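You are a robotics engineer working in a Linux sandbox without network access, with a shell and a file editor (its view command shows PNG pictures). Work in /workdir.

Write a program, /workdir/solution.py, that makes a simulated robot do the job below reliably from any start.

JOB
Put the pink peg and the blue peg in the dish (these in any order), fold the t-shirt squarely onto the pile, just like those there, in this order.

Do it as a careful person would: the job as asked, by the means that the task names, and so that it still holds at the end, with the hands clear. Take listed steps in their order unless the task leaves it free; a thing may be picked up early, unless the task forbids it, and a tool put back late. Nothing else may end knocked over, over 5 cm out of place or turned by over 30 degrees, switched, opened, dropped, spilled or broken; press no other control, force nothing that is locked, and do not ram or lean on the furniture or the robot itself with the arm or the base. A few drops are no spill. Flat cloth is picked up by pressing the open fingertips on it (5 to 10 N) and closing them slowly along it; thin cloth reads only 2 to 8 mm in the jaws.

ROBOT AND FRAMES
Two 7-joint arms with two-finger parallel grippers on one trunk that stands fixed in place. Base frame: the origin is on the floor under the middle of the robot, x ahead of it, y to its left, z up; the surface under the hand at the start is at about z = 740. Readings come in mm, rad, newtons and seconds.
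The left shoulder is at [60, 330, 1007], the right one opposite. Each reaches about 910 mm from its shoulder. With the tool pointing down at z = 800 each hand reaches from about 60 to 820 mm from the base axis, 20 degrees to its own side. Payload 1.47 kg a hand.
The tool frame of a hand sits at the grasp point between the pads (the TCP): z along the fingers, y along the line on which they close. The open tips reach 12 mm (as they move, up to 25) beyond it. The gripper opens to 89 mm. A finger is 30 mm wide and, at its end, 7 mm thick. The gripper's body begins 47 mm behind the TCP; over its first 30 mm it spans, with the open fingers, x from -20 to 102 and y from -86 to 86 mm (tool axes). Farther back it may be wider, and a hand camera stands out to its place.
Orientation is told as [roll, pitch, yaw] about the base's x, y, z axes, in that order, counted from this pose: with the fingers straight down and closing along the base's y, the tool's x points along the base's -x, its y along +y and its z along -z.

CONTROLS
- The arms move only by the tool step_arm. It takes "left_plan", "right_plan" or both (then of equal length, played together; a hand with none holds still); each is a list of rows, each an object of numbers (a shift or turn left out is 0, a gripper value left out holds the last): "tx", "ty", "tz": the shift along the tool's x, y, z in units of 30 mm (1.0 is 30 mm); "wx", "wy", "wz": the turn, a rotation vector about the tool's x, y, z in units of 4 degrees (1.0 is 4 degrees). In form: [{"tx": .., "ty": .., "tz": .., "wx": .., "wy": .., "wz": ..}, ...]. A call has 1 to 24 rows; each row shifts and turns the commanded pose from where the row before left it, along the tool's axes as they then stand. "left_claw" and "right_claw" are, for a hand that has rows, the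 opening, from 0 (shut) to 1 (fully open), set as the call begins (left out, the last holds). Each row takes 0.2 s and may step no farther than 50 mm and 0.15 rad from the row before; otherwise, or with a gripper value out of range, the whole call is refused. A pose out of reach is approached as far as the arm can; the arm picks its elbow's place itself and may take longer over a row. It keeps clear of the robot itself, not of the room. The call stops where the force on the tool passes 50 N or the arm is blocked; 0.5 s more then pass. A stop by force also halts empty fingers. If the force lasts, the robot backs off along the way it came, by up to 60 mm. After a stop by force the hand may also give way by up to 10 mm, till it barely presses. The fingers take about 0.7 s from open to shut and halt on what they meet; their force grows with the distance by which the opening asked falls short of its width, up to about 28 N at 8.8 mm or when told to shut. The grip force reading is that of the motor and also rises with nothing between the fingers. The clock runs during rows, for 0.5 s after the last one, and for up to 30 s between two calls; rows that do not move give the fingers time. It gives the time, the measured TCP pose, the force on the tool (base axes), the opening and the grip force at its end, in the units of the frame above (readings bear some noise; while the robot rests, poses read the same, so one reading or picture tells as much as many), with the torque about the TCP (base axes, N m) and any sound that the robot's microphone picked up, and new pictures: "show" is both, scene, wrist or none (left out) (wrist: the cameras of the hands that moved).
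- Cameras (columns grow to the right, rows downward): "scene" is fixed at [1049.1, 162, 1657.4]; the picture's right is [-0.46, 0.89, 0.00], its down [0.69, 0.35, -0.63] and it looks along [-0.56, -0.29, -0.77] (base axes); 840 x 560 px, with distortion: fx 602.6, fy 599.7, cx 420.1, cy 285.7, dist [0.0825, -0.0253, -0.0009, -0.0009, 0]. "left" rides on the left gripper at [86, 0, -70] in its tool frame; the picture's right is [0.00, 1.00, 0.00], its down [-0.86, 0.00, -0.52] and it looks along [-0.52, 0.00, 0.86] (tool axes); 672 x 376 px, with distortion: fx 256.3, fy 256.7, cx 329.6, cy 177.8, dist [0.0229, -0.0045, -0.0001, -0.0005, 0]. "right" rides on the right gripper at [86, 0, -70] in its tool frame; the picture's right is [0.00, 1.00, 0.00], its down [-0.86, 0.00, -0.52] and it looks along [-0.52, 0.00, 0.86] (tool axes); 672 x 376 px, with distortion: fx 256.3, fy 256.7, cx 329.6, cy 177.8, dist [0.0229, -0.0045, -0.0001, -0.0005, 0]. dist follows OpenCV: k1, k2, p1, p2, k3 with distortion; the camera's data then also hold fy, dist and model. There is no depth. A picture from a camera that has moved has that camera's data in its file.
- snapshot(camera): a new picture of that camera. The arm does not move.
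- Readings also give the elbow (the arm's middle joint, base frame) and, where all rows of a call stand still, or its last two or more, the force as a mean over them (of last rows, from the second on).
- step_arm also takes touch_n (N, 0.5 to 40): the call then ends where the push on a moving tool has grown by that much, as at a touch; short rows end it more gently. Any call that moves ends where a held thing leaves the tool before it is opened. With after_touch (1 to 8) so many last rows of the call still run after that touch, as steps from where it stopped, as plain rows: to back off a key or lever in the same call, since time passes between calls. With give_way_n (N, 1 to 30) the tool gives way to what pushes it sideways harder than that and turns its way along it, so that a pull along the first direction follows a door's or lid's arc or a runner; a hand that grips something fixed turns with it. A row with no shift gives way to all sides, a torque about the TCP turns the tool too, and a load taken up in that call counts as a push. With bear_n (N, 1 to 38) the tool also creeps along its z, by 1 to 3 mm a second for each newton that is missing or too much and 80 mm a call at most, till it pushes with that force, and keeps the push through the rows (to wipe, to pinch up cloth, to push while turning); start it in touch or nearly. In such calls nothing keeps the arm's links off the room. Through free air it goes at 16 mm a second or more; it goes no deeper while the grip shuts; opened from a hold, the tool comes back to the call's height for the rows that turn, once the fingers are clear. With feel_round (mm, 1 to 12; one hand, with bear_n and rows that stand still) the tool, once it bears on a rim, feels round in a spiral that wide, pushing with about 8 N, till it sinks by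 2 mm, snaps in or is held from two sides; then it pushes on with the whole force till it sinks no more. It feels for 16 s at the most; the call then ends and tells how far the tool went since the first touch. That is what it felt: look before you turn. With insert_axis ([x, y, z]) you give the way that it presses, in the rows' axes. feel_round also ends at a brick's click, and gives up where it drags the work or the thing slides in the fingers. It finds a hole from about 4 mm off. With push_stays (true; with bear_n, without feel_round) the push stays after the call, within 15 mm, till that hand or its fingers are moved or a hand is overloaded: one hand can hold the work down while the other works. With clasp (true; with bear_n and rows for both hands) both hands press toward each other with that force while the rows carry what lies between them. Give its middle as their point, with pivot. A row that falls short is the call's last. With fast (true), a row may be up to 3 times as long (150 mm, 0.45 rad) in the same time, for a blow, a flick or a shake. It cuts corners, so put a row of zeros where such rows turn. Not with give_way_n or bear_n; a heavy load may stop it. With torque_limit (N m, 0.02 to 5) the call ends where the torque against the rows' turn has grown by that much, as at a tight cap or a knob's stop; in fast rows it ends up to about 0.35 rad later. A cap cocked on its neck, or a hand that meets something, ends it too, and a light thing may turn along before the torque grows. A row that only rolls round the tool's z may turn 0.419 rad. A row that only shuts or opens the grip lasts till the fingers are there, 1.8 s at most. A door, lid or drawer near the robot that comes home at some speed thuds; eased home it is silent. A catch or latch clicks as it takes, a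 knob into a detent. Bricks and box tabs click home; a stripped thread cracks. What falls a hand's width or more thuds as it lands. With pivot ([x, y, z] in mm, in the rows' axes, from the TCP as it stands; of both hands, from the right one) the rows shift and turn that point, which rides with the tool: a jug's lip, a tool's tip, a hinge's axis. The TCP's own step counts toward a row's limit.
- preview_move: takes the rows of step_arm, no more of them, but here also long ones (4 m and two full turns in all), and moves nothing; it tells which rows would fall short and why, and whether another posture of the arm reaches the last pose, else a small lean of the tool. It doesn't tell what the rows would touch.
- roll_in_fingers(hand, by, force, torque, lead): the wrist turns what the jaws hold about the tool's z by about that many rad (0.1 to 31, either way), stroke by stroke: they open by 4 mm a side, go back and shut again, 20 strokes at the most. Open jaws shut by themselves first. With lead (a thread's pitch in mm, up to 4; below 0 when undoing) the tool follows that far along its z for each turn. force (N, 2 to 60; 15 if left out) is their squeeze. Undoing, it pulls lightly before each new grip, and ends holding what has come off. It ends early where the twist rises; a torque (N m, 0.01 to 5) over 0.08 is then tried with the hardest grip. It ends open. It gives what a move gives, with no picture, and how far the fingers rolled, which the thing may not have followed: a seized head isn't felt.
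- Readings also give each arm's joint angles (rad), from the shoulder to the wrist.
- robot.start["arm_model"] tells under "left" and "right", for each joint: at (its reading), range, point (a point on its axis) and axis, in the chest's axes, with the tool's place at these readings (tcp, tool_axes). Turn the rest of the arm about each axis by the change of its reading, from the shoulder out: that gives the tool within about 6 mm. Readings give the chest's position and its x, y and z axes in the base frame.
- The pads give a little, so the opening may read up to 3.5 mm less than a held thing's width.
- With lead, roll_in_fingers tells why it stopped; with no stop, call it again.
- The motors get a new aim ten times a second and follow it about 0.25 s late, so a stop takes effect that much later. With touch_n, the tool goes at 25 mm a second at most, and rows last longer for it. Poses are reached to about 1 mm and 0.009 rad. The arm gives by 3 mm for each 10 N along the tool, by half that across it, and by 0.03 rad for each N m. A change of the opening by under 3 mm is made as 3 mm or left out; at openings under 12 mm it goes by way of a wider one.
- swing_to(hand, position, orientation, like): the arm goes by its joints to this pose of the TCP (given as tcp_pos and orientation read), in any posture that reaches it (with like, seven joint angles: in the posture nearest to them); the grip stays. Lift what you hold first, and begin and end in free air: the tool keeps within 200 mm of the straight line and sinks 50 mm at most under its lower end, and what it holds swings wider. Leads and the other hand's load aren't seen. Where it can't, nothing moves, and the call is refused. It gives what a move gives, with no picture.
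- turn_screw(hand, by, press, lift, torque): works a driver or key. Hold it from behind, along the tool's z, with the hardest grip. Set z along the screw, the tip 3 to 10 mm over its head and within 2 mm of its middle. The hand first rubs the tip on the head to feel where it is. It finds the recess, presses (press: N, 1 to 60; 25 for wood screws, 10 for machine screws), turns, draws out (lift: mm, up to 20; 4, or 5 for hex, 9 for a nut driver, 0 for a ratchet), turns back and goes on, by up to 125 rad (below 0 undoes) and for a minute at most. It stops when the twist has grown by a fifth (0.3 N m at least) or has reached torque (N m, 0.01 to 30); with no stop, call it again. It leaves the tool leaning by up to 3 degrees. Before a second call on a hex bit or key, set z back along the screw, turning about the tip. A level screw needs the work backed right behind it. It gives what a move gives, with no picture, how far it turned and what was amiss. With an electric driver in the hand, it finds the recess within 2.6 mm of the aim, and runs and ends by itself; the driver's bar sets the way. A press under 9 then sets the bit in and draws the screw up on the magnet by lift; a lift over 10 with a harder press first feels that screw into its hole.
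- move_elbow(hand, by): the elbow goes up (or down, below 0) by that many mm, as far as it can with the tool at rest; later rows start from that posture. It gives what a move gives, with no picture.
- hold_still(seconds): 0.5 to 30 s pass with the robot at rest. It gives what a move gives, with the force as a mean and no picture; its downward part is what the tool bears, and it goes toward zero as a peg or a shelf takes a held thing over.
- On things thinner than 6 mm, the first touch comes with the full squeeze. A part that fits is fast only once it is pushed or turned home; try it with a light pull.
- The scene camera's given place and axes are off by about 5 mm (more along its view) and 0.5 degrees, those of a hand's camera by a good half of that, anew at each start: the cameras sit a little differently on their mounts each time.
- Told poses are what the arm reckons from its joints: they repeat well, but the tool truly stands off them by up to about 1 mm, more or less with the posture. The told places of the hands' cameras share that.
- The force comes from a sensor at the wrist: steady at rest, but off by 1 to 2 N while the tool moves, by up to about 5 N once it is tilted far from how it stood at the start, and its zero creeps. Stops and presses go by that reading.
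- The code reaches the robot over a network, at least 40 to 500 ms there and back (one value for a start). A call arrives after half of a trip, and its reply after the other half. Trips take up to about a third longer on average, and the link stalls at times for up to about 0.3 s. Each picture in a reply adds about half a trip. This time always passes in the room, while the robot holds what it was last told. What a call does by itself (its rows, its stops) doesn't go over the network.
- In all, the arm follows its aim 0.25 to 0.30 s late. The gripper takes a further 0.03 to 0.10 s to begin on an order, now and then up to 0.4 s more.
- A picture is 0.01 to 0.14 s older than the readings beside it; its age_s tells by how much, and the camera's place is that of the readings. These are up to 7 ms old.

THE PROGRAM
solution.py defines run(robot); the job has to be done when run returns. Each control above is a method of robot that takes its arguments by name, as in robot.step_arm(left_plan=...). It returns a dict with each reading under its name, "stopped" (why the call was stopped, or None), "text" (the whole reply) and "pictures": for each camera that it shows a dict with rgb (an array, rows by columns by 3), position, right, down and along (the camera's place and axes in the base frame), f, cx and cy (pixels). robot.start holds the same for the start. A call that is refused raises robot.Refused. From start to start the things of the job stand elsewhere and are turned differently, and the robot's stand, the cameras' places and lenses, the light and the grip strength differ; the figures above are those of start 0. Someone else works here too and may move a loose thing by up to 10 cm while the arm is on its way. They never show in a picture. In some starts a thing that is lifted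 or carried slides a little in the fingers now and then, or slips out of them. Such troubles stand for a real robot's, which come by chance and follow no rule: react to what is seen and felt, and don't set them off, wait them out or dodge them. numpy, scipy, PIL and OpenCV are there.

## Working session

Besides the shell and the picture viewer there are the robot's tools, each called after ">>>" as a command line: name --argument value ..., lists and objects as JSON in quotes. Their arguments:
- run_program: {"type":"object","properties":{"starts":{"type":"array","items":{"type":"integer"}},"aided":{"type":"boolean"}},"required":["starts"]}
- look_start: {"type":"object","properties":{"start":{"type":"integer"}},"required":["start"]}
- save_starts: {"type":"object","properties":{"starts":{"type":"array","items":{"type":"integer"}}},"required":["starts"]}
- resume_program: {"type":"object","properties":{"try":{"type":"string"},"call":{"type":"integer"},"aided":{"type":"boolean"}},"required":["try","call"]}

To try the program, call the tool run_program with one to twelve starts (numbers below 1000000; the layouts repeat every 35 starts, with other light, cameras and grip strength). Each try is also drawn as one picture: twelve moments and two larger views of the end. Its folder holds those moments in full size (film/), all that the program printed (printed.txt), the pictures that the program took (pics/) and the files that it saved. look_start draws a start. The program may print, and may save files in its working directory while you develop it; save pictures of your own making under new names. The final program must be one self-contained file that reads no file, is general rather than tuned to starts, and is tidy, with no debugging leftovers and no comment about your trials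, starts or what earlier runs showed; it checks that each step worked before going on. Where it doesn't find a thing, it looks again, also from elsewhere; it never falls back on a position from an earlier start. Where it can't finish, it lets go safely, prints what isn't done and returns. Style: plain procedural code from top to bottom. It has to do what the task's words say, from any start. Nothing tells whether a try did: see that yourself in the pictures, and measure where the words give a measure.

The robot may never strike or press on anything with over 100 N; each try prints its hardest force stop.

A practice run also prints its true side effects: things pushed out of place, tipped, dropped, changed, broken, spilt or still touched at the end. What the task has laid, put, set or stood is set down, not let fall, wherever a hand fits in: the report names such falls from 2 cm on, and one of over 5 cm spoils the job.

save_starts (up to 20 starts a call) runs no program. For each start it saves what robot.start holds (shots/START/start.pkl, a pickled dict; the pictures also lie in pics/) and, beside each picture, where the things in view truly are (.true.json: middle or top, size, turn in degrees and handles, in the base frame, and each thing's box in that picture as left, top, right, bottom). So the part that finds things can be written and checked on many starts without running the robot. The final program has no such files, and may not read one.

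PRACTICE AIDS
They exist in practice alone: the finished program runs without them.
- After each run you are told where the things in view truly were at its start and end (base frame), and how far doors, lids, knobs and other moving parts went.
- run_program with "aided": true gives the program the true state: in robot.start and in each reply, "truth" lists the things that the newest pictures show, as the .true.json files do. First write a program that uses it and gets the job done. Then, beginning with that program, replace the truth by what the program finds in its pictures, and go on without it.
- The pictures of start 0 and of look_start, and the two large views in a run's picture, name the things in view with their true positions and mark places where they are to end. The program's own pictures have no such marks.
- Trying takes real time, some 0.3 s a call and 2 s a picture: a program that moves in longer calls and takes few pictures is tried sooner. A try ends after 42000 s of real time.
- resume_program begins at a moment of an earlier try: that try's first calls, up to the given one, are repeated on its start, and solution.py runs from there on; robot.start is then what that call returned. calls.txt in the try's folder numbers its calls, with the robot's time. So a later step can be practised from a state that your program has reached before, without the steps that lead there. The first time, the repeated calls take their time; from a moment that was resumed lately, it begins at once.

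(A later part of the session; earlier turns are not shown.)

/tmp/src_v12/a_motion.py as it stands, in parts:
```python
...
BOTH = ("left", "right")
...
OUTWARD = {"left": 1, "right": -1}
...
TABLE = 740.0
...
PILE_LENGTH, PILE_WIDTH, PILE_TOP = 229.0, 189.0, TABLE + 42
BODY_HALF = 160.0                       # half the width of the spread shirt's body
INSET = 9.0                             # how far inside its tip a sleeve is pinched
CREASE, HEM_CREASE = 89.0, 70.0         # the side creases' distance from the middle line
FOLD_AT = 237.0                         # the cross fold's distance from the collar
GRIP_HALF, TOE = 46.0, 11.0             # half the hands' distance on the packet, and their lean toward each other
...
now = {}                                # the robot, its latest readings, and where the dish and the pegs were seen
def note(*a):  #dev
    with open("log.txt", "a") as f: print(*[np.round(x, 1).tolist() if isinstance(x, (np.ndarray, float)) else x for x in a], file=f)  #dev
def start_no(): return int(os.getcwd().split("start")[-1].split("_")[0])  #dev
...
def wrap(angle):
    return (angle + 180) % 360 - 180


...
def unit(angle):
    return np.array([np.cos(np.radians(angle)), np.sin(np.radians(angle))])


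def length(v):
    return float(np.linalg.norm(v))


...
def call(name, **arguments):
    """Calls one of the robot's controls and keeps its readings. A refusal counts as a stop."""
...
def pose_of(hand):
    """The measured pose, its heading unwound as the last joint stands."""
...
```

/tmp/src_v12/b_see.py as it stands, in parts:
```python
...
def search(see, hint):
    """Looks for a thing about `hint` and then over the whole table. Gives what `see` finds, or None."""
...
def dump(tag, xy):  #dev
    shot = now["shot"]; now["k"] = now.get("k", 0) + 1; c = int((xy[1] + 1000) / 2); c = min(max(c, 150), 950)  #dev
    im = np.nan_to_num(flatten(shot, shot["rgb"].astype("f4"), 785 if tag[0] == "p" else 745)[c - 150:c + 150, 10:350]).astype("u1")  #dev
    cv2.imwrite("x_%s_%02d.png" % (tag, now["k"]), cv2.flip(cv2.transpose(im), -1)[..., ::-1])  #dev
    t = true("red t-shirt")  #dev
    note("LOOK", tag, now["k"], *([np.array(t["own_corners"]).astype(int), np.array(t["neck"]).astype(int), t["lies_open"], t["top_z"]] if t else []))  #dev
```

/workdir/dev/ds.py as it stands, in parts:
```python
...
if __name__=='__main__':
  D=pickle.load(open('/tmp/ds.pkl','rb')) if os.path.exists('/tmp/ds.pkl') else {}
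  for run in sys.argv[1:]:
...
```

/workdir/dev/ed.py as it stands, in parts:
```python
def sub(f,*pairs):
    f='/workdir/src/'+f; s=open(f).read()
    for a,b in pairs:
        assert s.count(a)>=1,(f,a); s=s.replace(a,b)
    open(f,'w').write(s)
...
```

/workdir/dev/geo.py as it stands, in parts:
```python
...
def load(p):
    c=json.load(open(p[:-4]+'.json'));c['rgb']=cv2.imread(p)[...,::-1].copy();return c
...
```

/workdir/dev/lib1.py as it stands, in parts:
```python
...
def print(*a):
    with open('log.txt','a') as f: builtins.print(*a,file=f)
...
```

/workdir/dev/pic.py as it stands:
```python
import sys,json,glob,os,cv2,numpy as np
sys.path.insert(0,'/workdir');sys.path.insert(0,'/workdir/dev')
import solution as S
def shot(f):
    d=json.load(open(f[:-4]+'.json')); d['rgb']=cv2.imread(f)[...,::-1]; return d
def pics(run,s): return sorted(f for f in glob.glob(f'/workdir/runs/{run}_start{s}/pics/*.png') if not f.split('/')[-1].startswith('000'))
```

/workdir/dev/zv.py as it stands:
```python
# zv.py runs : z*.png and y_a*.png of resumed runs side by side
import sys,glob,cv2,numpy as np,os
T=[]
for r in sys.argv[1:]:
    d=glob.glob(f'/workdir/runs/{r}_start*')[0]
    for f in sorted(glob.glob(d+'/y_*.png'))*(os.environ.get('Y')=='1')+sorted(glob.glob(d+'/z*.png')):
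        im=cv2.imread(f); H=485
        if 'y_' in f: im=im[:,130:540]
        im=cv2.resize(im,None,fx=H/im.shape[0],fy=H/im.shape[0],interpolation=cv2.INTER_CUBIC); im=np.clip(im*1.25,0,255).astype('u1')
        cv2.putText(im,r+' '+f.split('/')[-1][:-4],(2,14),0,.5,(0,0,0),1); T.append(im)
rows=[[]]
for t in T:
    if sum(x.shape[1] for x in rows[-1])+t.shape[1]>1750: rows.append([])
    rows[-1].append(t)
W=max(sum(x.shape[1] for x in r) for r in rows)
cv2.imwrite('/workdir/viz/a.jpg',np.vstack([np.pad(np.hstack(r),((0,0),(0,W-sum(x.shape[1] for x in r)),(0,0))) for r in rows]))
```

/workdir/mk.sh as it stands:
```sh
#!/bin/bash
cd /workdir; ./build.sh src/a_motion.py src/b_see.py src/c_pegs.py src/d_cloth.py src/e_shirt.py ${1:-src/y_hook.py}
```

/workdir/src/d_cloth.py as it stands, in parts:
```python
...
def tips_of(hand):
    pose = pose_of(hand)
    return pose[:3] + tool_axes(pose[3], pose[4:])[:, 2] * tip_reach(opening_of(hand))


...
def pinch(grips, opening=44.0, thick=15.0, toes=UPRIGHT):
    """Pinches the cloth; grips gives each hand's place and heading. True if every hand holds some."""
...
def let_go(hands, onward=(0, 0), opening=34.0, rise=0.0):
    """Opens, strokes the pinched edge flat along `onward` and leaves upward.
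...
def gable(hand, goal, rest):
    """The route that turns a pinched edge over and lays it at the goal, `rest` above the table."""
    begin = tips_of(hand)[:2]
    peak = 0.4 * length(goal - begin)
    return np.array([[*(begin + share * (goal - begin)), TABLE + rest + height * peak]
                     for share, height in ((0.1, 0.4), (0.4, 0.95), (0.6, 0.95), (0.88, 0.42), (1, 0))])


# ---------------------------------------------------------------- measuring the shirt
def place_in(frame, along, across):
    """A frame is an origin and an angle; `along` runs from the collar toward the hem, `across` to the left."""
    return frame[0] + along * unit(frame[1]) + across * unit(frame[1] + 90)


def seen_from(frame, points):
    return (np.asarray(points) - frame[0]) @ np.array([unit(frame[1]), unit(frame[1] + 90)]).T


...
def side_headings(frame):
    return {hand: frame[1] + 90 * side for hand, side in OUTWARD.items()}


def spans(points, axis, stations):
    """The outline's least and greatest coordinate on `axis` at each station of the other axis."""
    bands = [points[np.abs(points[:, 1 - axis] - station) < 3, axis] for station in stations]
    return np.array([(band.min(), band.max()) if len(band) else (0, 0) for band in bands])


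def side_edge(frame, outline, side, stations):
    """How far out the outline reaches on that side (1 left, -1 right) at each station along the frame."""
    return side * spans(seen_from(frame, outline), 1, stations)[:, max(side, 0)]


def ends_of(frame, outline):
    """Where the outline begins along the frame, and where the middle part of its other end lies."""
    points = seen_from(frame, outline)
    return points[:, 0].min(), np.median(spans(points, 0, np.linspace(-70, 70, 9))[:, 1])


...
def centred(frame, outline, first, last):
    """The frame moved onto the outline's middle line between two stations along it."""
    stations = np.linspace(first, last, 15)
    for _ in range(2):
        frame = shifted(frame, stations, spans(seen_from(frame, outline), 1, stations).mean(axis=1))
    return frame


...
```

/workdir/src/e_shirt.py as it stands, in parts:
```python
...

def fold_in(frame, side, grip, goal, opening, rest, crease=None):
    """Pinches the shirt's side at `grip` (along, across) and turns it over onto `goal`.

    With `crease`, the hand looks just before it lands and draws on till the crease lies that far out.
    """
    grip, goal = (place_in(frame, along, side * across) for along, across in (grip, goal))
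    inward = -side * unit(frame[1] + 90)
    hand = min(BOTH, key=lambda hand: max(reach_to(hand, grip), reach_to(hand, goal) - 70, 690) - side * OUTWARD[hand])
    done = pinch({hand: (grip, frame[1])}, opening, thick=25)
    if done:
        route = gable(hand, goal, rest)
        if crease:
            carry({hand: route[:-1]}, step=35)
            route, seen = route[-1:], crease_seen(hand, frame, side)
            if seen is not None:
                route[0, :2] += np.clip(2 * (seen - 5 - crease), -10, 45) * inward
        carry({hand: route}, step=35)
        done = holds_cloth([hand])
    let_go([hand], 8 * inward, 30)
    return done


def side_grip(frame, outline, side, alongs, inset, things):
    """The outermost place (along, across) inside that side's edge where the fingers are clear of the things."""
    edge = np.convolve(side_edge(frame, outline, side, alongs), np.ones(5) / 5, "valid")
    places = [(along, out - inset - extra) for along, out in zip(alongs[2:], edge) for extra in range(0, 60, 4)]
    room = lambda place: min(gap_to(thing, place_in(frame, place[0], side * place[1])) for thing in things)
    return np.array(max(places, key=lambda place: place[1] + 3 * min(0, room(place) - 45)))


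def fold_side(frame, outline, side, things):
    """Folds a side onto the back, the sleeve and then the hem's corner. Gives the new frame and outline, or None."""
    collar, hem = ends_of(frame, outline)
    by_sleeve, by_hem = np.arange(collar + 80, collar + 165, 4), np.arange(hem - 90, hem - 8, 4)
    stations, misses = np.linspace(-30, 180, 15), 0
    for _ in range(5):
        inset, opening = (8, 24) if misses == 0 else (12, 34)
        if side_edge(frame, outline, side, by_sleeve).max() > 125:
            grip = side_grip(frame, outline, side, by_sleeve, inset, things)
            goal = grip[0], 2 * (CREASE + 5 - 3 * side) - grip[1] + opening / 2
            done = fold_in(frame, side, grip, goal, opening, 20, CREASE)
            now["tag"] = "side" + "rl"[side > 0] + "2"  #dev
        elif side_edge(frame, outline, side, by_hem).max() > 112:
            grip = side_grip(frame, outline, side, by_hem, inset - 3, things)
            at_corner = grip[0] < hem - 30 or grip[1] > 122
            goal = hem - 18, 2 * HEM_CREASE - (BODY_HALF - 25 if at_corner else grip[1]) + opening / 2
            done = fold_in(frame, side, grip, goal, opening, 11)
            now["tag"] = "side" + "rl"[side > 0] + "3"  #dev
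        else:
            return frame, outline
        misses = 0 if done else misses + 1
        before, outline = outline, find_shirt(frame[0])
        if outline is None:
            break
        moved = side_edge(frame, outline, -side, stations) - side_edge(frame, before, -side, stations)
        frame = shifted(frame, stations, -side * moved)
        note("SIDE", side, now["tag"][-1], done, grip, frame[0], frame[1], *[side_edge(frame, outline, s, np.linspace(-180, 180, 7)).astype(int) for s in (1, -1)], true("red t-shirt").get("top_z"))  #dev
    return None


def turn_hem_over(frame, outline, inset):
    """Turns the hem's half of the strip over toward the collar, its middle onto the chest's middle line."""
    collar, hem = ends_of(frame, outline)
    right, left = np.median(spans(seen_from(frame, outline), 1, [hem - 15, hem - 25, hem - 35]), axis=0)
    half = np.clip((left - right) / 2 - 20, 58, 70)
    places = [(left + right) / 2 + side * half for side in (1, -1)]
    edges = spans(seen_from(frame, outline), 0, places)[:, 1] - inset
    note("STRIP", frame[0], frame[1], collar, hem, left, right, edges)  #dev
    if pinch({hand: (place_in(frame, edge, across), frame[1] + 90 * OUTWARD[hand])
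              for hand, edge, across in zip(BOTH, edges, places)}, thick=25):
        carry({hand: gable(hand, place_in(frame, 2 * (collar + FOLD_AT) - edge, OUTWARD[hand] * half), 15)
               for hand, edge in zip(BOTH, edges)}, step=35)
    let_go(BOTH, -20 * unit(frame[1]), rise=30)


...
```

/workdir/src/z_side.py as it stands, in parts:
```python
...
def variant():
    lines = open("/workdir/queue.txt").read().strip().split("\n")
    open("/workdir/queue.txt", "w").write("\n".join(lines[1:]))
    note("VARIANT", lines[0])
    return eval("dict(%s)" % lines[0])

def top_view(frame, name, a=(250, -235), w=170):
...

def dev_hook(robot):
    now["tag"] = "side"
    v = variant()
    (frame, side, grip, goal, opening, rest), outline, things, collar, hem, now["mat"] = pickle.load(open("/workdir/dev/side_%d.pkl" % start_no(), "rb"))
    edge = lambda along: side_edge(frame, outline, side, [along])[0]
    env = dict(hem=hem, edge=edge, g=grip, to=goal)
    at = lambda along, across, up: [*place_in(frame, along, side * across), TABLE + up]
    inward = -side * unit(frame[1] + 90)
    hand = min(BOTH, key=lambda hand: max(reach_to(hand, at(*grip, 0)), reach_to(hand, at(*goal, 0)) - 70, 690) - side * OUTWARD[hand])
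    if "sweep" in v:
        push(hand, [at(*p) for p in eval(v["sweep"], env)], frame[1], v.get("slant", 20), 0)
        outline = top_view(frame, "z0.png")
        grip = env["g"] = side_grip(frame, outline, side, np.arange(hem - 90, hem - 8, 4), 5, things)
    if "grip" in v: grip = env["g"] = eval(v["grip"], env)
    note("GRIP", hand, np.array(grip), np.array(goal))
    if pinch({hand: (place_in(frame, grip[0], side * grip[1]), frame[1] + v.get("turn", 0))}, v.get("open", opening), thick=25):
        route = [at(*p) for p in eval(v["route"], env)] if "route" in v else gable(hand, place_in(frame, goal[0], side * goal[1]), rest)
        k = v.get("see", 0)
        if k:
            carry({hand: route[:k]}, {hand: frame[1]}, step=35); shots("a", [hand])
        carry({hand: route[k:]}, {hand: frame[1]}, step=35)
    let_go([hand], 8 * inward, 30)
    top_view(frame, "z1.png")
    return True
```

View /workdir/viz/a.jpg

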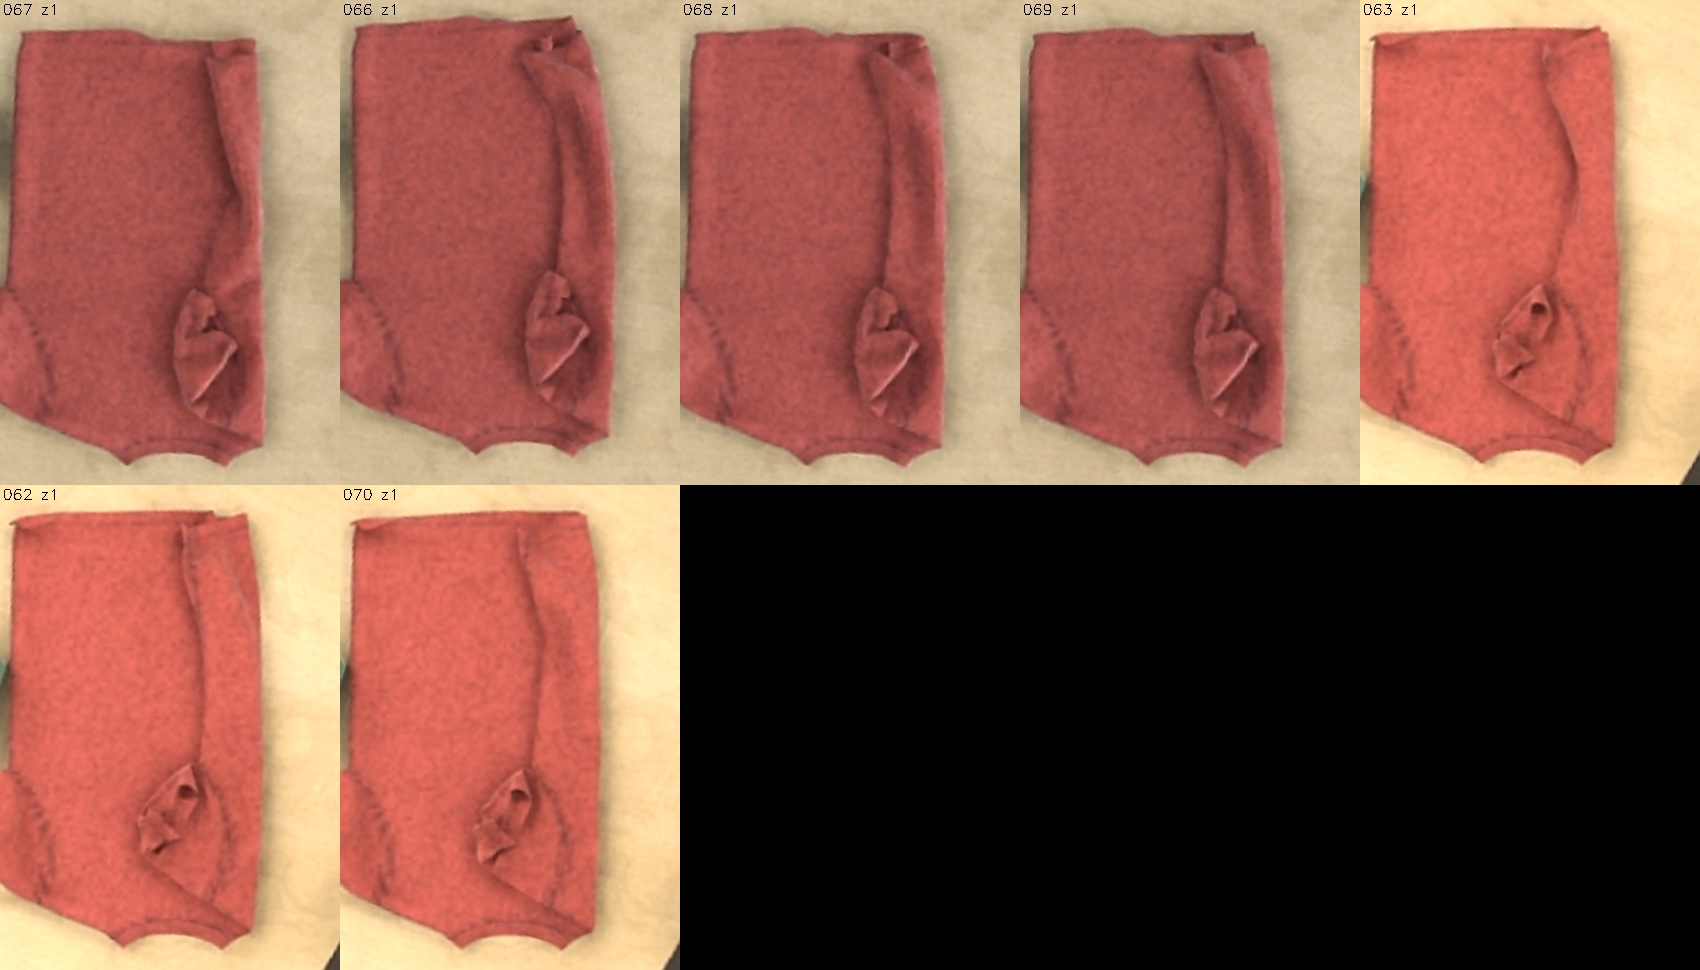

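```bash
cd /workdir && cp -r src /tmp/src_v13 && PYTHONPATH=dev python - <<'E'
from ed import *
sub('d_cloth.py',('''    """The route that turns a pinched edge over and lays it at the goal, `rest` above the table."""
    begin = tips_of(hand)[:2]
    peak = 0.4 * length(goal - begin)
''','''    """The route that turns a pinched edge over and lays it at the goal, `rest` above the table.

    Even a short one rises high enough to draw out an edge that has curled in.
    """
    begin = tips_of(hand)[:2]
    peak = max(0.4 * length(goal - begin), 92)
'''))
sub('e_shirt.py',('''            at_corner = grip[0] < hem - 30 or grip[1] > 122
            goal = hem - 18, 2 * HEM_CREASE - (BODY_HALF - 25 if at_corner else grip[1]) + opening / 2
            done = fold_in(frame, side, grip, goal, opening, 11)
''','''            done = fold_in(frame, side, grip, (hem - 18, HEM_GOAL + opening / 2), opening, 11)
'''))
sub('a_motion.py',('''BODY_HALF = 160.0                       # half the width of the spread shirt's body
''',''),('''CREASE, HEM_CREASE = 89.0, 70.0         # the side creases' distance from the middle line
''','''CREASE = 89.0                           # the side creases' distance from the middle line
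HEM_GOAL = 5.0                          # how near to that line the hem's corners are laid
'''))
E
grep -n "BODY_HALF\|HEM_CREASE" src/[a-e]_*.py
python - <<'E'
s=open('/workdir/src/z_side.py').read()
head=s[:s.index('def dev_hook')]
open('/workdir/src/z_on.py','w').write(head+'''def dev_hook(robot):
    now["tag"] = "side"
    (frame, side, grip, goal, opening, rest), outline, things, collar, hem, now["mat"] = pickle.load(open("/workdir/dev/side_%d.pkl" % start_no(), "rb"))
    shirt = fold_side(frame, outline, -1, things)
    frame, outline = fold_side(*shirt, 1, things)
    outline = top_view(frame, "z1.png")
    collar = ends_of(frame, outline)[0]
    frame = centred(frame, outline, collar + 50, collar + FOLD_AT)
    pickle.dump((frame, outline, things, now["mat"]), open("/workdir/dev/strip_%d.pkl" % start_no(), "wb"))
    note("STRIPCALL", now["n"])
    global carry
    plain = carry
    def carry(routes, *a, **k):
        for i in range(5):
            plain({h: r[i:i + 1] for h, r in routes.items()}, *a, **k)
            cv2.imwrite(f"s_{i}.png", call("snapshot", camera="scene")["pictures"]["scene"]["rgb"][..., ::-1])
    turn_hem_over(frame, outline, 10)
    top_view(frame, "z2.png")
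    return True
''')
E
./mk.sh src/z_on.py
```

```text
built
```

>>> resume_program --try "061_start1433" --call 114

```text
start 1433: the program ran to its end; ended at 254 s after 49 calls; force stops 0; side effects: none; picture: runs/071_start1433/film.png
truly, at the start (base frame, mm): pink peg middle [279.0, 323.0, 754.0], turned -116.0 degrees; line dish top [490.0, 335.0, 744.0], turned -95.0 degrees; blue peg middle [342.0, 293.0, 754.0], turned -116.0 degrees; red t-shirt middle [730.0, -404.0, 772.0], its own corners (two of the hem, then the upper outer ends) [[654.0, -425.0, 741.0], [723.0, -402.0, 741.0], [799.0, -490.0, 741.0], [660.0, -340.0, 741.0]], the middle of its top edge [817.0, -408.0, 745.0], 20% lying open; folded yellow t-shirt middle [375.0, -276.0, 771.0], turned -110.0 degrees; folded blue t-shirt middle [384.0, -272.0, 750.0], turned -113.0 degrees; wooden mat middle [311.0, 308.0, 743.0], turned -116.0 degrees; dish middle [490.0, 335.0, 760.0], turned -95.0 degrees
truly, at the end (base frame, mm): pink peg middle [468.0, 338.0, 752.0], turned -96.0 degrees; line dish top [487.0, 335.0, 744.0], turned -95.0 degrees; blue peg middle [498.0, 335.0, 752.0], turned -97.0 degrees; red t-shirt middle [399.0, 47.0, 754.0], its own corners (two of the hem, then the upper outer ends) [[298.0, 80.0, 778.0], [316.0, -16.0, 769.0], [400.0, 69.0, 750.0], [425.0, 52.0, 756.0]], the middle of its top edge [305.0, 33.0, 742.0], 25% lying open
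```

```bash
cd /workdir && cd runs/071_start1433 && ls && tail -32 log.txt | cut -c1-220 && cd ../.. && rm -f viz/a.jpg && python - <<'E'
import cv2,numpy as np
d='/workdir/runs/071_start1433/'
S=[cv2.imread(d+f's_{i}.png') for i in range(5)]
S=[cv2.resize(s[130:430,270:630],None,fx=1.4,fy=1.4,interpolation=cv2.INTER_CUBIC) for s in S]
Z=[cv2.resize(cv2.imread(d+f'z{i}.png'),(252,420)) for i in (1,2)]
cv2.imwrite('/workdir/viz/a.jpg',np.vstack([np.hstack(S[:3]),np.hstack(S[3:]+Z)]))
E
```

```text
calls.txt
film
film.png
log.txt
pics
printed.txt
s_0.png
s_1.png
s_2.png
s_3.png
s_4.png
solution.py
x_held_02.png
x_sidel2_03.png
x_sider3_01.png
z1.png
z2.png
#22 swin t=216.6 real=5  
#23 step t=218.6 real=5 l [430, 82, 1220, 0, 31, 0] F[0.0, 0.3, -0.3] w88.8  
#24 snap t=218.6 real=1  PIC
LOOK sidel2 3
SIDE 1 2 True [-98.1, 197.2] [495.2, 81.0] 16.3 [86, 91, 90, 93, 98, 103, 110] [84, 87, 88, 90, 88, 89, 86] None
#25 snap t=218.6 real=1  PIC
STRIPCALL 25
STRIP [494.8, 82.4] 16.1 -214.0 225.7 110.1 -83.8 [215.5, 218.0]
#26 swin t=221.4 real=6  
#27 swin t=225.6 real=10  
#28 step t=228.0 real=16 l [679, 222, 788, 106, 0, 0] F[-0.1, 0.5, 0.0] w43.6 r [715, 80, 792, -114, 10, 23] F[-0.1, -0.2, 0.1] w43.6  
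#29 step t=230.0 real=35 l [679, 222, 768, 107, 0, 0] F[0.2, -0.2, 1.6] w43.6 stopped in row 7 (left hand): the force on the tool changed by as much as was asked; the commanded p 
#30 step t=231.9 real=48 r [717, 80, 771, -114, 10, 23] F[0.0, 0.1, 1.9] w43.6 stopped in row 7 (right hand): the force on the tool changed by as much as was asked; the commanded  
#31 step t=232.8 real=19 l [679, 222, 768, 107, 0, 0] F[-0.1, -0.2, 3.2] w43.6 r [717, 80, 770, -114, 10, 23] F[0.0, -0.4, 3.4] w43.6  
#32 step t=234.5 real=53 l [680, 221, 770, 106, 0, 0] F[-0.7, -1.0, 4.7] w4.0 r [716, 81, 772, -114, 10, 23] F[-0.9, 1.4, 4.2] w4.0  
#33 step t=235.8 real=39 l [642, 210, 839, 107, 0, 0] F[0.1, -0.5, -0.1] w3.6 r [679, 75, 843, -114, 10, 7] F[-0.3, 1.0, 0.6] w4.0  
#34 snap t=235.8 real=4  PIC
#35 step t=237.7 real=41 l [533, 174, 926, 107, 0, 0] F[0.0, -0.6, 0.2] w3.6 r [571, 41, 926, -114, 0, 0] F[-0.2, 0.8, 0.0] w4.0  
#36 snap t=237.7 real=3  PIC
#37 step t=239.0 real=34 l [459, 150, 926, 107, 0, 0] F[0.1, -0.6, -0.1] w3.6 r [497, 17, 928, -114, 0, 0] F[0.0, 0.8, 0.2] w4.0  
#38 snap t=239.0 real=3  PIC
#39 step t=240.7 real=45 l [357, 116, 844, 107, 0, 0] F[0.4, -0.6, -0.3] w3.6 r [394, -19, 846, -114, 0, 0] F[-0.2, 0.9, 0.1] w4.0  
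#40 snap t=240.7 real=3  PIC
#41 step t=242.0 real=40 l [313, 103, 780, 107, 0, 0] F[0.5, -0.8, 1.5] w4.0 r [350, -32, 781, -114, 0, 0] F[0.8, 1.5, 2.5] w4.0  
#42 snap t=242.0 real=3  PIC
#43 step t=243.9 real=53 l [313, 104, 779, 107, 0, 0] F[0.1, 0.0, 0.1] w33.6 r [349, -34, 778, -114, 0, 0] F[-0.1, -0.1, 1.7] w33.6  
#44 step t=244.7 real=23 l [312, 103, 809, 107, 0, 0] F[-0.2, 0.2, -0.5] w33.6 r [349, -34, 808, -114, 0, 0] F[0.5, -0.1, 0.2] w34.0  
#45 step t=246.3 real=41 l [287, 96, 928, 107, 0, 0] F[-0.2, 0.4, 0.0] w33.6 r [323, -40, 927, -114, 0, 0] F[0.3, 0.2, 0.3] w34.0  
#46 swin t=250.2 real=19  
#47 swin t=253.1 real=7  
#48 step t=254.3 real=3 l [430, 82, 1220, 0, 31, 0] F[0.1, 0.0, -0.5] w88.3  
#49 snap t=254.3 real=1  PIC
```

View /workdir/viz/a.jpg

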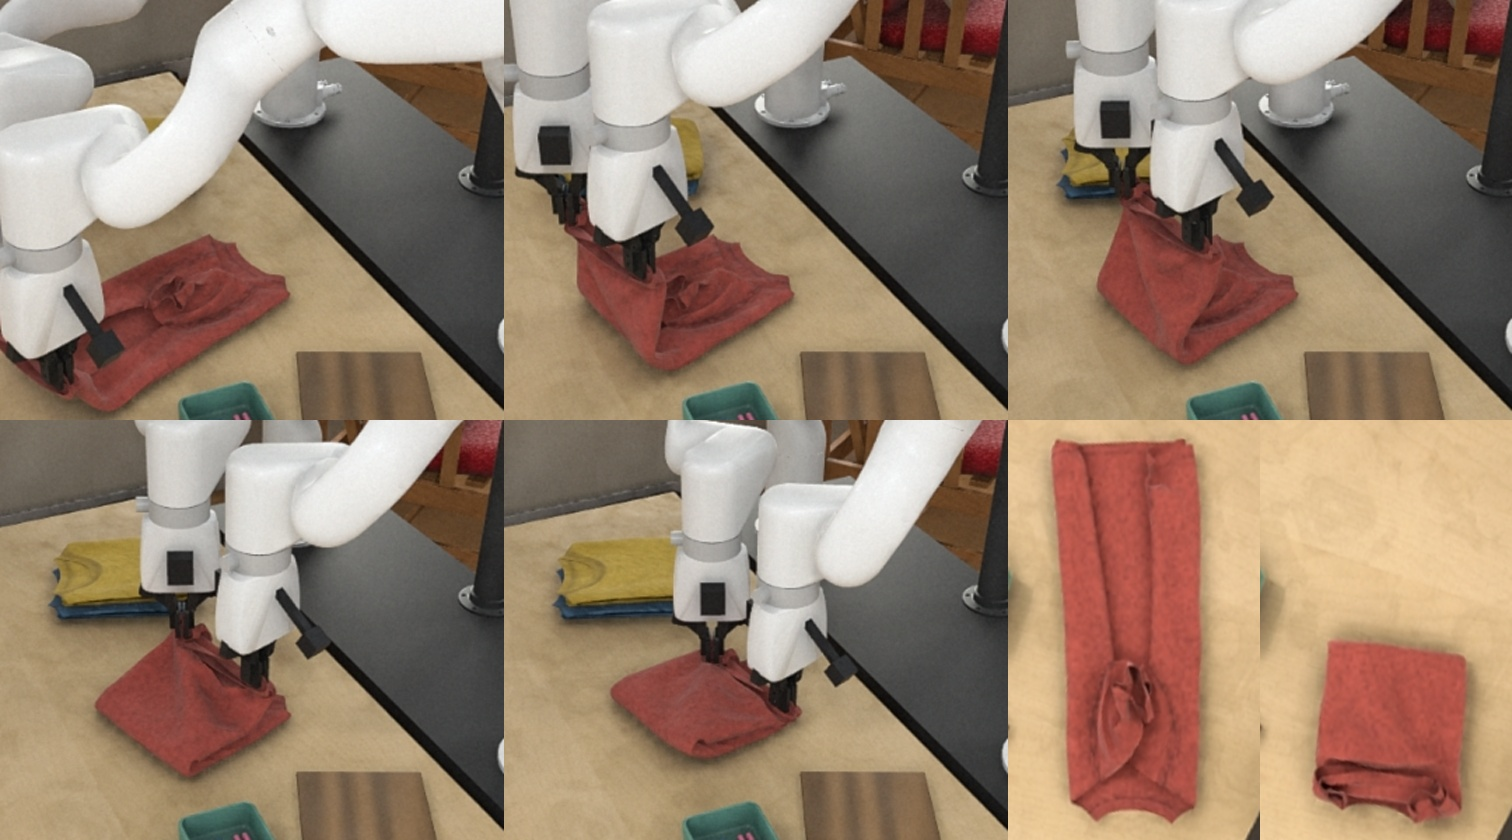

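```bash
cd /workdir && ./mk.sh && cat > /tmp/v3.py <<'E'
import sys,pickle;sys.path.insert(0,'/workdir/dev')
from pic import *
D=pickle.load(open('/tmp/ds.pkl','rb')); R=[];H=[]
for s,d in D.items():
    fr=d['fr']; o=d['packet']; near,far=S.ends_of(fr,o); f2=S.centred(fr,o,near+45,far-35)
    e=S.spans(S.seen_from(f2,o),0,[46,-46])[:,1]; e0=S.spans(S.seen_from(fr,o),0,[46,-46])[:,1]
    p=S.seen_from(d['pile'],d['land']); lo,hi=p.min(0),p.max(0)
    mid=lambda a:np.median(S.spans(p,1,a).mean(1))
    fold=S.spans(p,0,[55,-55])[:,0]
    R.append((int(s),int(s)%35,S.wrap(f2[1]-fr[1]),e[0]-e[1],e0[0]-e0[1],far-near,mid(np.linspace(lo[0]+15,lo[0]+40,4)),mid(np.linspace(hi[0]-45,hi[0]-28,4)),fold[0]-fold[1],lo[0],hi[0],lo[1],hi[1],*d['bulge']))
    for k,side in enumerate((1,-1)):
        H.append((int(s),side,S.side_edge(fr,d['strip'],side,np.arange(d['hem']-90,d['hem']-8,4)).max(),d['bulge'][k]))
R=np.array(R);np.set_printoptions(suppress=True,linewidth=200)
print('start lay turn skew skew0 len midnear midfar foldskew lo hi right left bL bR')
print(R[np.argsort(-R[:,4])][:14].round().astype(int)); print(R.mean(0).round(),R.std(0).round())
print(np.corrcoef(R[:,2:9].T).round(2))
H=np.array(H); print(H[np.argsort(-H[:,2])][:16].round().astype(int).tolist())
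for lo,hi in((0,80),(80,86),(86,92),(92,100),(100,130)):
    m=(H[:,2]>=lo)&(H[:,2]<hi); print(lo,hi,m.sum(),H[m,3].mean().round(1),(H[m,3]>=15).sum())
E
python /tmp/v3.py
```

```text
built
start lay turn skew skew0 len midnear midfar foldskew lo hi right left bL bR
[[1328   33  -11    4   22  231    0    7   -1 -112  113  -91   97    6    7]
 [1381   16  -12    0   17  221    1    8   -1 -112  116  -94  100    5    8]
 [1416   16   -8    3   15  223    0   -4    1 -115  115  -98   89    4   11]
 [1433   33   -8    3   15  224   -2   12    3 -114  114 -116   99    3   41]
 [1423   23  -11   -3   14  220   -1   -2    0 -111  109 -104  101    8   10]
 [1144   24   -6    2   11  226    2    3    5 -106  120  -97  103    7    7]
 [1388   23   -3    4    9  222   -2    0    2 -124   96  -94   95    4    3]
 [1136   16   -5   -2    8  221   -2   -1   -1 -114  115  -98  101   16    7]
 [1315   20   -6   -4    5  218    3   10    0 -119  122  -88  103    7    7]
 [1378   13   -4   -2    4  218   -5    7    1 -110  125  -97  103    7    8]
 [1302    7   -2    1    4  209    3    2    7 -111  122  -91   96    7    3]
 [1424   24   -6   -4    4  225    2    3    2 -108  126 -113  101    9   26]
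 [1089    4   -4   -1    3  214   -2   -2   10 -124  115  -97   94    5    8]
 [1392   27   -3   -1    3  217   -8   -3   -3 -122  110 -112   80    8   33]]
[1294.   17.   -2.   -2.    1.  218.   -1.    3.    2. -113.  120.  -97.   98.    9.   10.] [107.  10.   4.   3.   6.   4.   5.   8.   4.   5.   6.   8.   8.   6.   8.]
[[ 1.   -0.12 -0.87 -0.37 -0.06 -0.2   0.04]
 [-0.12  1.    0.58  0.07  0.07  0.   -0.3 ]
 [-0.87  0.58  1.    0.37  0.05  0.13 -0.19]
 [-0.37  0.07  0.37  1.    0.08  0.13 -0.01]
 [-0.06  0.07  0.05  0.08  1.    0.64 -0.43]
 [-0.2   0.    0.13  0.13  0.64  1.   -0.48]
 [ 0.04 -0.3  -0.19 -0.01 -0.43 -0.48  1.  ]]
[[1125, 1, 117, 10], [1406, 1, 113, 11], [1433, 1, 103, 3], [1392, 1, 103, 8], [1254, 1, 102, 26], [1231, -1, 102, 32], [1234, 1, 100, 7], [1300, 1, 100, 18], [1423, 1, 100, 8], [1297, 1, 98, 11], [1388, -1, 97, 3], [1432, -1, 96, 5], [1424, 1, 96, 9], [1386, 1, 96, 6], [1231, 1, 96, 22], [1152, 1, 96, 7]]
0 80 12 12.7 4
80 86 27 9.6 5
86 92 47 8.2 6
92 100 24 9.0 3
100 130 8 14.5 3
```

```bash
cd /workdir && grep -n snapshot runs/071_start1433/calls.txt | tail -12 | cut -c1-100; python - <<'E'
s=open('/workdir/src/z_side.py').read()
head=s[:s.index('def dev_hook')]
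open('/workdir/src/z_on.py','w').write(head+'''def dev_hook(robot):
    now["tag"] = "side"
    v = variant()
    frame, outline, things, now["mat"] = pickle.load(open("/workdir/dev/strip_%d.pkl" % start_no(), "rb"))
    collar, hem = ends_of(frame, outline)
    side, hand = 1, "left"
    at = lambda along, across, up: [*place_in(frame, along, side * across), TABLE + up]
    if "route" in v:
        grip = side_grip(frame, outline, side, np.arange(hem - 90, hem - 8, 4), v.get("inset", 5), things)
        note("GRIP", grip, hem)
        if pinch({hand: (place_in(frame, grip[0], side * grip[1]), frame[1])}, 24, thick=25):
            r = v["route"]
            carry({hand: gable(hand, place_in(frame, hem - 18, r), 11) if np.isscalar(r) else [at(hem - 18, *p) for p in r]}, step=35)
        let_go([hand], -v.get("stroke", 8) * unit(frame[1] + 90), 30)
        outline = top_view(frame, "z1.png")
    if v.get("half"):
        turn_hem_over(frame, outline, 10)
        top_view(frame, "z2.png")
    return True
''')
E
PYTHONPATH=dev python - <<'E'
from ed import *
sub('e_shirt.py',('''        carry({hand: gable(hand, place_in(frame, 2 * (collar + FOLD_AT) - edge, OUTWARD[hand] * half), 15)
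               for hand, edge in zip(BOTH, edges)}, step=35)
''','''        goals = {hand: 2 * (collar + FOLD_AT) - edge + 0.7 * abs(pose_of(hand)[3] - side_headings(frame)[hand])
                 for hand, edge in zip(BOTH, edges)}  # a turned hand holds the cloth shorter
        carry({hand: gable(hand, place_in(frame, goals[hand], side * half), 15) for hand, side in OUTWARD.items()},
              step=35)
'''))
E
./mk.sh src/z_on.py; cat > queue.txt <<'E'
route=35
route=[(98,45),(70,85),(12,70),(20,45),(48,12)],stroke=12
half=1
E
```

```text
108:108 170.6 s snapshot
114:114 181.4 s snapshot
125:125 201.3 s snapshot
132:132 210.8 s snapshot
138:138 218.7 s snapshot
139:139 218.8 s snapshot
148:148 235.9 s snapshot
150:150 237.8 s snapshot
152:152 239.1 s snapshot
154:154 240.8 s snapshot
156:156 242.1 s snapshot
163:163 254.3 s snapshot
built
```

>>> resume_program --try "071_start1433" --call 139

```text
start 1433: the program ran to its end; ended at 235 s after 11 calls; force stops 0; side effects: none; picture: runs/072_start1433/film.png
truly, at the start (base frame, mm): pink peg middle [279.0, 323.0, 754.0], turned -116.0 degrees; line dish top [490.0, 335.0, 744.0], turned -95.0 degrees; blue peg middle [342.0, 293.0, 754.0], turned -116.0 degrees; red t-shirt middle [730.0, -404.0, 772.0], its own corners (two of the hem, then the upper outer ends) [[654.0, -425.0, 741.0], [723.0, -402.0, 741.0], [799.0, -490.0, 741.0], [660.0, -340.0, 741.0]], the middle of its top edge [817.0, -408.0, 745.0], 20% lying open; folded yellow t-shirt middle [375.0, -276.0, 771.0], turned -110.0 degrees; folded blue t-shirt middle [384.0, -272.0, 750.0], turned -113.0 degrees; wooden mat middle [311.0, 308.0, 743.0], turned -116.0 degrees; dish middle [490.0, 335.0, 760.0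], turned -95.0 degrees
truly, at the end (base frame, mm): pink peg middle [468.0, 338.0, 752.0], turned -96.0 degrees; line dish top [487.0, 335.0, 744.0], turned -95.0 degrees; blue peg middle [498.0, 335.0, 752.0], turned -97.0 degrees; red t-shirt middle [499.0, 86.0, 748.0], its own corners (two of the hem, then the upper outer ends) [[701.0, 168.0, 747.0], [699.0, 111.0, 759.0], [402.0, 77.0, 750.0], [431.0, 65.0, 757.0]], the middle of its top edge [309.0, 30.0, 742.0], 51% lying open
```

>>> resume_program --try "071_start1433" --call 139

```text
start 1433: the program ran to its end; ended at 234 s after 11 calls; force stops 0; side effects: none; picture: runs/073_start1433/film.png
truly, at the start (base frame, mm): pink peg middle [279.0, 323.0, 754.0], turned -116.0 degrees; line dish top [490.0, 335.0, 744.0], turned -95.0 degrees; blue peg middle [342.0, 293.0, 754.0], turned -116.0 degrees; red t-shirt middle [730.0, -404.0, 772.0], its own corners (two of the hem, then the upper outer ends) [[654.0, -425.0, 741.0], [723.0, -402.0, 741.0], [799.0, -490.0, 741.0], [660.0, -340.0, 741.0]], the middle of its top edge [817.0, -408.0, 745.0], 20% lying open; folded yellow t-shirt middle [375.0, -276.0, 771.0], turned -110.0 degrees; folded blue t-shirt middle [384.0, -272.0, 750.0], turned -113.0 degrees; wooden mat middle [311.0, 308.0, 743.0], turned -116.0 degrees; dish middle [490.0, 335.0, 760.0], turned -95.0 degrees
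truly, at the end (base frame, mm): pink peg middle [468.0, 338.0, 752.0], turned -96.0 degrees; line dish top [487.0, 335.0, 744.0], turned -95.0 degrees; blue peg middle [498.0, 335.0, 752.0], turned -97.0 degrees; red t-shirt middle [496.0, 82.0, 749.0], its own corners (two of the hem, then the upper outer ends) [[706.0, 141.0, 750.0], [696.0, 109.0, 759.0], [397.0, 73.0, 750.0], [426.0, 61.0, 757.0]], the middle of its top edge [305.0, 25.0, 742.0], 51% lying open
```

>>> resume_program --try "071_start1433" --call 139

```text
start 1433: the program ran to its end; ended at 250 s after 15 calls; force stops 0; side effects: none; picture: runs/074_start1433/film.png
truly, at the start (base frame, mm): pink peg middle [279.0, 323.0, 754.0], turned -116.0 degrees; line dish top [490.0, 335.0, 744.0], turned -95.0 degrees; blue peg middle [342.0, 293.0, 754.0], turned -116.0 degrees; red t-shirt middle [730.0, -404.0, 772.0], its own corners (two of the hem, then the upper outer ends) [[654.0, -425.0, 741.0], [723.0, -402.0, 741.0], [799.0, -490.0, 741.0], [660.0, -340.0, 741.0]], the middle of its top edge [817.0, -408.0, 745.0], 20% lying open; folded yellow t-shirt middle [375.0, -276.0, 771.0], turned -110.0 degrees; folded blue t-shirt middle [384.0, -272.0, 750.0], turned -113.0 degrees; wooden mat middle [311.0, 308.0, 743.0], turned -116.0 degrees; dish middle [490.0, 335.0, 760.0], turned -95.0 degrees
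truly, at the end (base frame, mm): pink peg middle [468.0, 338.0, 752.0], turned -96.0 degrees; line dish top [487.0, 335.0, 744.0], turned -95.0 degrees; blue peg middle [498.0, 335.0, 752.0], turned -97.0 degrees; red t-shirt middle [405.0, 48.0, 754.0], its own corners (two of the hem, then the upper outer ends) [[288.0, 81.0, 745.0], [324.0, 1.0, 776.0], [402.0, 70.0, 750.0], [425.0, 50.0, 755.0]], the middle of its top edge [305.0, 37.0, 742.0], 26% lying open
```

```bash
cd /workdir && rm -f viz/a.jpg && python dev/zv.py 071 072 073 074
```

```text
(no output)
```

View /workdir/viz/a.jpg

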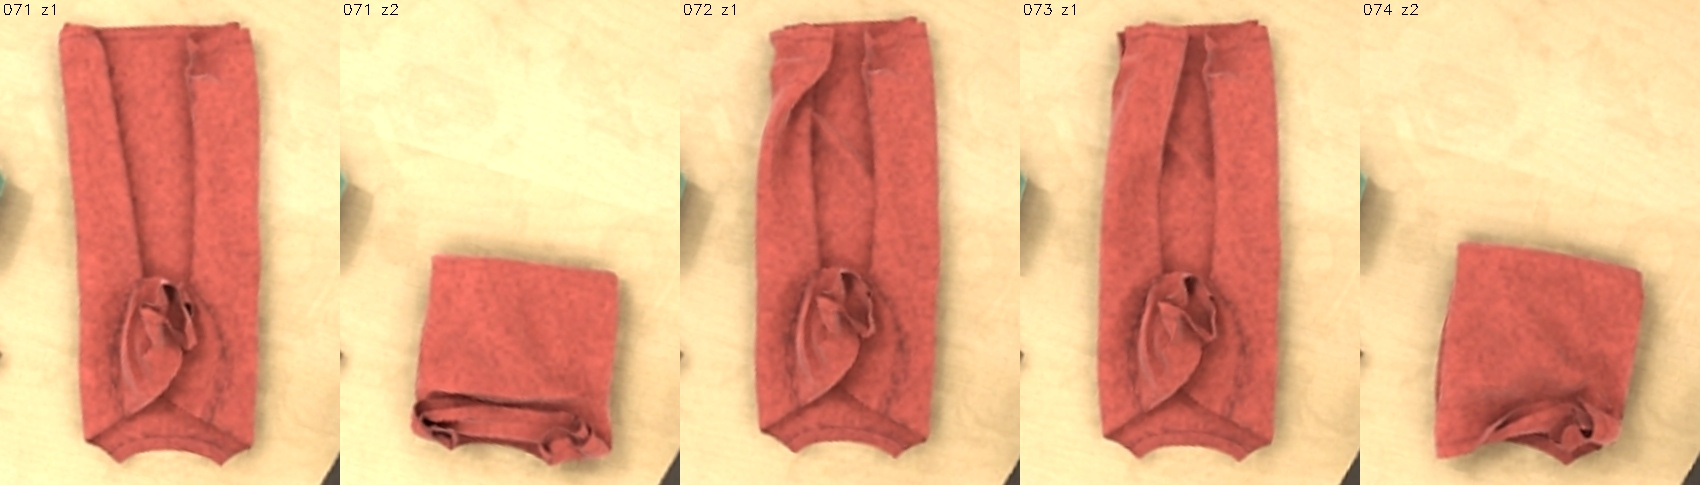

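```bash
cd /workdir && cat > /tmp/v4.py <<'E'
import sys,pickle;sys.path.insert(0,'/workdir/dev')
from rep2 import *
D=pickle.load(open('/tmp/ds.pkl','rb')); E={(r[1],r[2]):r for r in pickle.load(open('/tmp/edges.pkl','rb'))}
import re,glob
R=[]
for s,d in D.items():
    f=f"/workdir/runs/{d['run']}_start{s}/log.txt"
    if not os.path.exists(f): continue
    t=open(f).read()
    m=re.search(r'STRIP \[.*?\] \S+ (\S+) (\S+)',t)
    for side in (1,-1):
        g=re.findall(r'SIDE %d 3 True \[(\S+), (\S+)\]'%side,t)
        g=[float(x) for x in g[0]] if g else [0,0]
        R.append((int(s),side,*g,*E[s,side][3][[1,3,4,5]],E[s,side][0]))
R=np.array(R);np.set_printoptions(suppress=True,linewidth=200)
print(R[np.argsort(R[:,3])][:42].round().astype(int))
for lo,hi in((-1,1),(1,123),(123,135),(135,145),(145,152),(152,200)):
    m=(R[:,3]>=lo)&(R[:,3]<hi); print(lo,hi,m.sum(),R[m,2:].mean(0).round(),(R[m,8]>=15).sum())
E
python /tmp/v4.py
```

```text
[[1125    1    0    0    9   22   36   54   10]
 [1136    1  185  122   22   25   26   27   16]
 [1146    1  171  131   14   18   20   23    4]
 [1105    1  163  133   16   17   17   18    3]
 [1152   -1  169  135   37   30   23   16    8]
 [1144    1  166  137    8   13   12   12    7]
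 [1105   -1  178  137   39   48   40   26   27]
 [1152    1  168  138   21   25   29   34    7]
 [1098   -1  176  138   36   26   19   10    9]
 [1092    1  176  139   21   25   26   26   19]
 [1132    1  176  140   24   23   25   27   10]
 [1089    1  176  142   23   26   24   19    5]
 [1098    1  194  142   25   24   20   12    3]
 [1139    1  170  143   23   24   25   23    5]
 [1132   -1  176  143   37   31   30   28    6]
 [1136   -1  164  147   26   25   25   26    7]
 [1144   -1  171  148   -2    2   14   20    7]
 [1122    1  180  148   26   25   29   26    6]
 [1089   -1  174  149   38   36   25   16    8]
 [1092   -1  159  149   32   33   32   29    6]
 [1146   -1  165  150   23   20   19   11    5]
 [1125   -1  167  150   23   23   22   18    4]
 [1122   -1  164  152   31   28   26   23    6]
 [1139   -1  172  152   32   28   25   21    7]]
-1 1 1 [ 0.  0.  9. 22. 36. 54. 10.] 0
1 123 1 [185. 122.  22.  25.  26.  27.  16.] 1
123 135 3 [168. 133.  22.  22.  20.  19.   5.] 0
135 145 10 [176. 140.  26.  26.  25.  22.  10.] 2
145 152 9 [168. 149.  25.  24.  24.  21.   6.] 0
152 200 0 [nan nan nan nan nan nan nan] 0/tmp/v4.py:18: RuntimeWarning: Mean of empty slice.
  m=(R[:,3]>=lo)&(R[:,3]<hi); print(lo,hi,m.sum(),R[m,2:].mean(0).round(),(R[m,8]>=15).sum())
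numpy/_core/_methods.py:136: RuntimeWarning: invalid value encountered in divide
  ret = um.true_divide(
```

```bash
cd /workdir && PYTHONPATH=dev python - <<'E'
from ed import *
sub('e_shirt.py',('''        goals = {hand: 2 * (collar + FOLD_AT) - edge + 0.7 * abs(pose_of(hand)[3] - side_headings(frame)[hand])
                 for hand, edge in zip(BOTH, edges)}  # a turned hand holds the cloth shorter
        carry({hand: gable(hand, place_in(frame, goals[hand], side * half), 15) for hand, side in OUTWARD.items()},
              step=35)
''','''        carry({hand: gable(hand, place_in(frame, 2 * (collar + FOLD_AT) - edge, OUTWARD[hand] * half), 15)
               for hand, edge in zip(BOTH, edges)}, step=35)
'''),
('''def fold_in(frame, side, grip, goal, opening, rest, crease=None):''','''def fold_in(frame, side, grip, goal, opening, rest, crease=None, beyond=0.0):'''),
('''    With `crease`, the hand looks just before it lands and draws on till the crease lies that far out.
''','''    With `crease`, the hand looks just before it lands and draws on till the crease lies that far out.
    With `beyond`, it passes the goal and lands backward, which spreads out what hangs from the pinch.
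'''),
('''        route = gable(hand, goal, rest)
''','''        route = gable(hand, goal, rest)
        route[-2, :2] += beyond * inward
'''),
('''    stations, misses = np.linspace(-30, 180, 15), 0
''','''    stations, misses, hem_done = np.linspace(-30, 180, 15), 0, False
'''),
('''        elif side_edge(frame, outline, side, by_hem).max() > 112:
''','''        elif not hem_done or side_edge(frame, outline, side, by_hem).max() > 112:
'''),
('''            done = fold_in(frame, side, grip, (hem - 18, HEM_GOAL + opening / 2), opening, 11)
''','''            loose = np.clip(HEM_GRIP - grip[1], 0, 45)
            goal = hem - 18, HEM_GOAL + loose + opening / 2
            done = hem_done = fold_in(frame, side, grip, goal, opening, 11, beyond=1.3 * loose)
'''))
sub('a_motion.py',('''HEM_GOAL = 5.0                          # how near to that line the hem's corners are laid
''','''HEM_GRIP, HEM_GOAL = 136.0, 5.0         # how far out a hem's corner is pinched unless it has tipped in, and is laid
'''))
s=open('/workdir/src/z_side.py').read()
head=s[:s.index('def dev_hook')]
open('/workdir/src/z_on.py','w').write(head+'''def dev_hook(robot):
    now["tag"] = "side"
    if start_no() == 1433:
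        frame, outline, things, now["mat"] = pickle.load(open("/workdir/dev/strip_%d.pkl" % start_no(), "rb")); side = 1
    else:
        (frame, side, *_), outline, things, collar, hem, now["mat"] = pickle.load(open("/workdir/dev/side_%d.pkl" % start_no(), "rb"))
    frame, outline = fold_side(frame, outline, side, things)
    top_view(frame, "z1.png")
    return True
''')
E
./mk.sh src/z_on.py
```

```text
built
```

>>> resume_program --try "071_start1433" --call 139

```text
start 1433: the program ran to its end; ended at 235 s after 12 calls; force stops 0; side effects: none; picture: runs/075_start1433/film.png
truly, at the start (base frame, mm): pink peg middle [279.0, 323.0, 754.0], turned -116.0 degrees; line dish top [490.0, 335.0, 744.0], turned -95.0 degrees; blue peg middle [342.0, 293.0, 754.0], turned -116.0 degrees; red t-shirt middle [730.0, -404.0, 772.0], its own corners (two of the hem, then the upper outer ends) [[654.0, -425.0, 741.0], [723.0, -402.0, 741.0], [799.0, -490.0, 741.0], [660.0, -340.0, 741.0]], the middle of its top edge [817.0, -408.0, 745.0], 20% lying open; folded yellow t-shirt middle [375.0, -276.0, 771.0], turned -110.0 degrees; folded blue t-shirt middle [384.0, -272.0, 750.0], turned -113.0 degrees; wooden mat middle [311.0, 308.0, 743.0], turned -116.0 degrees; dish middle [490.0, 335.0, 760.0], turned -95.0 degrees
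truly, at the end (base frame, mm): pink peg middle [468.0, 338.0, 752.0], turned -96.0 degrees; line dish top [487.0, 335.0, 744.0], turned -95.0 degrees; blue peg middle [498.0, 335.0, 752.0], turned -97.0 degrees; red t-shirt middle [500.0, 86.0, 748.0], its own corners (two of the hem, then the upper outer ends) [[703.0, 146.0, 748.0], [698.0, 115.0, 759.0], [402.0, 77.0, 750.0], [431.0, 65.0, 757.0]], the middle of its top edge [310.0, 29.0, 742.0], 50% lying open
```

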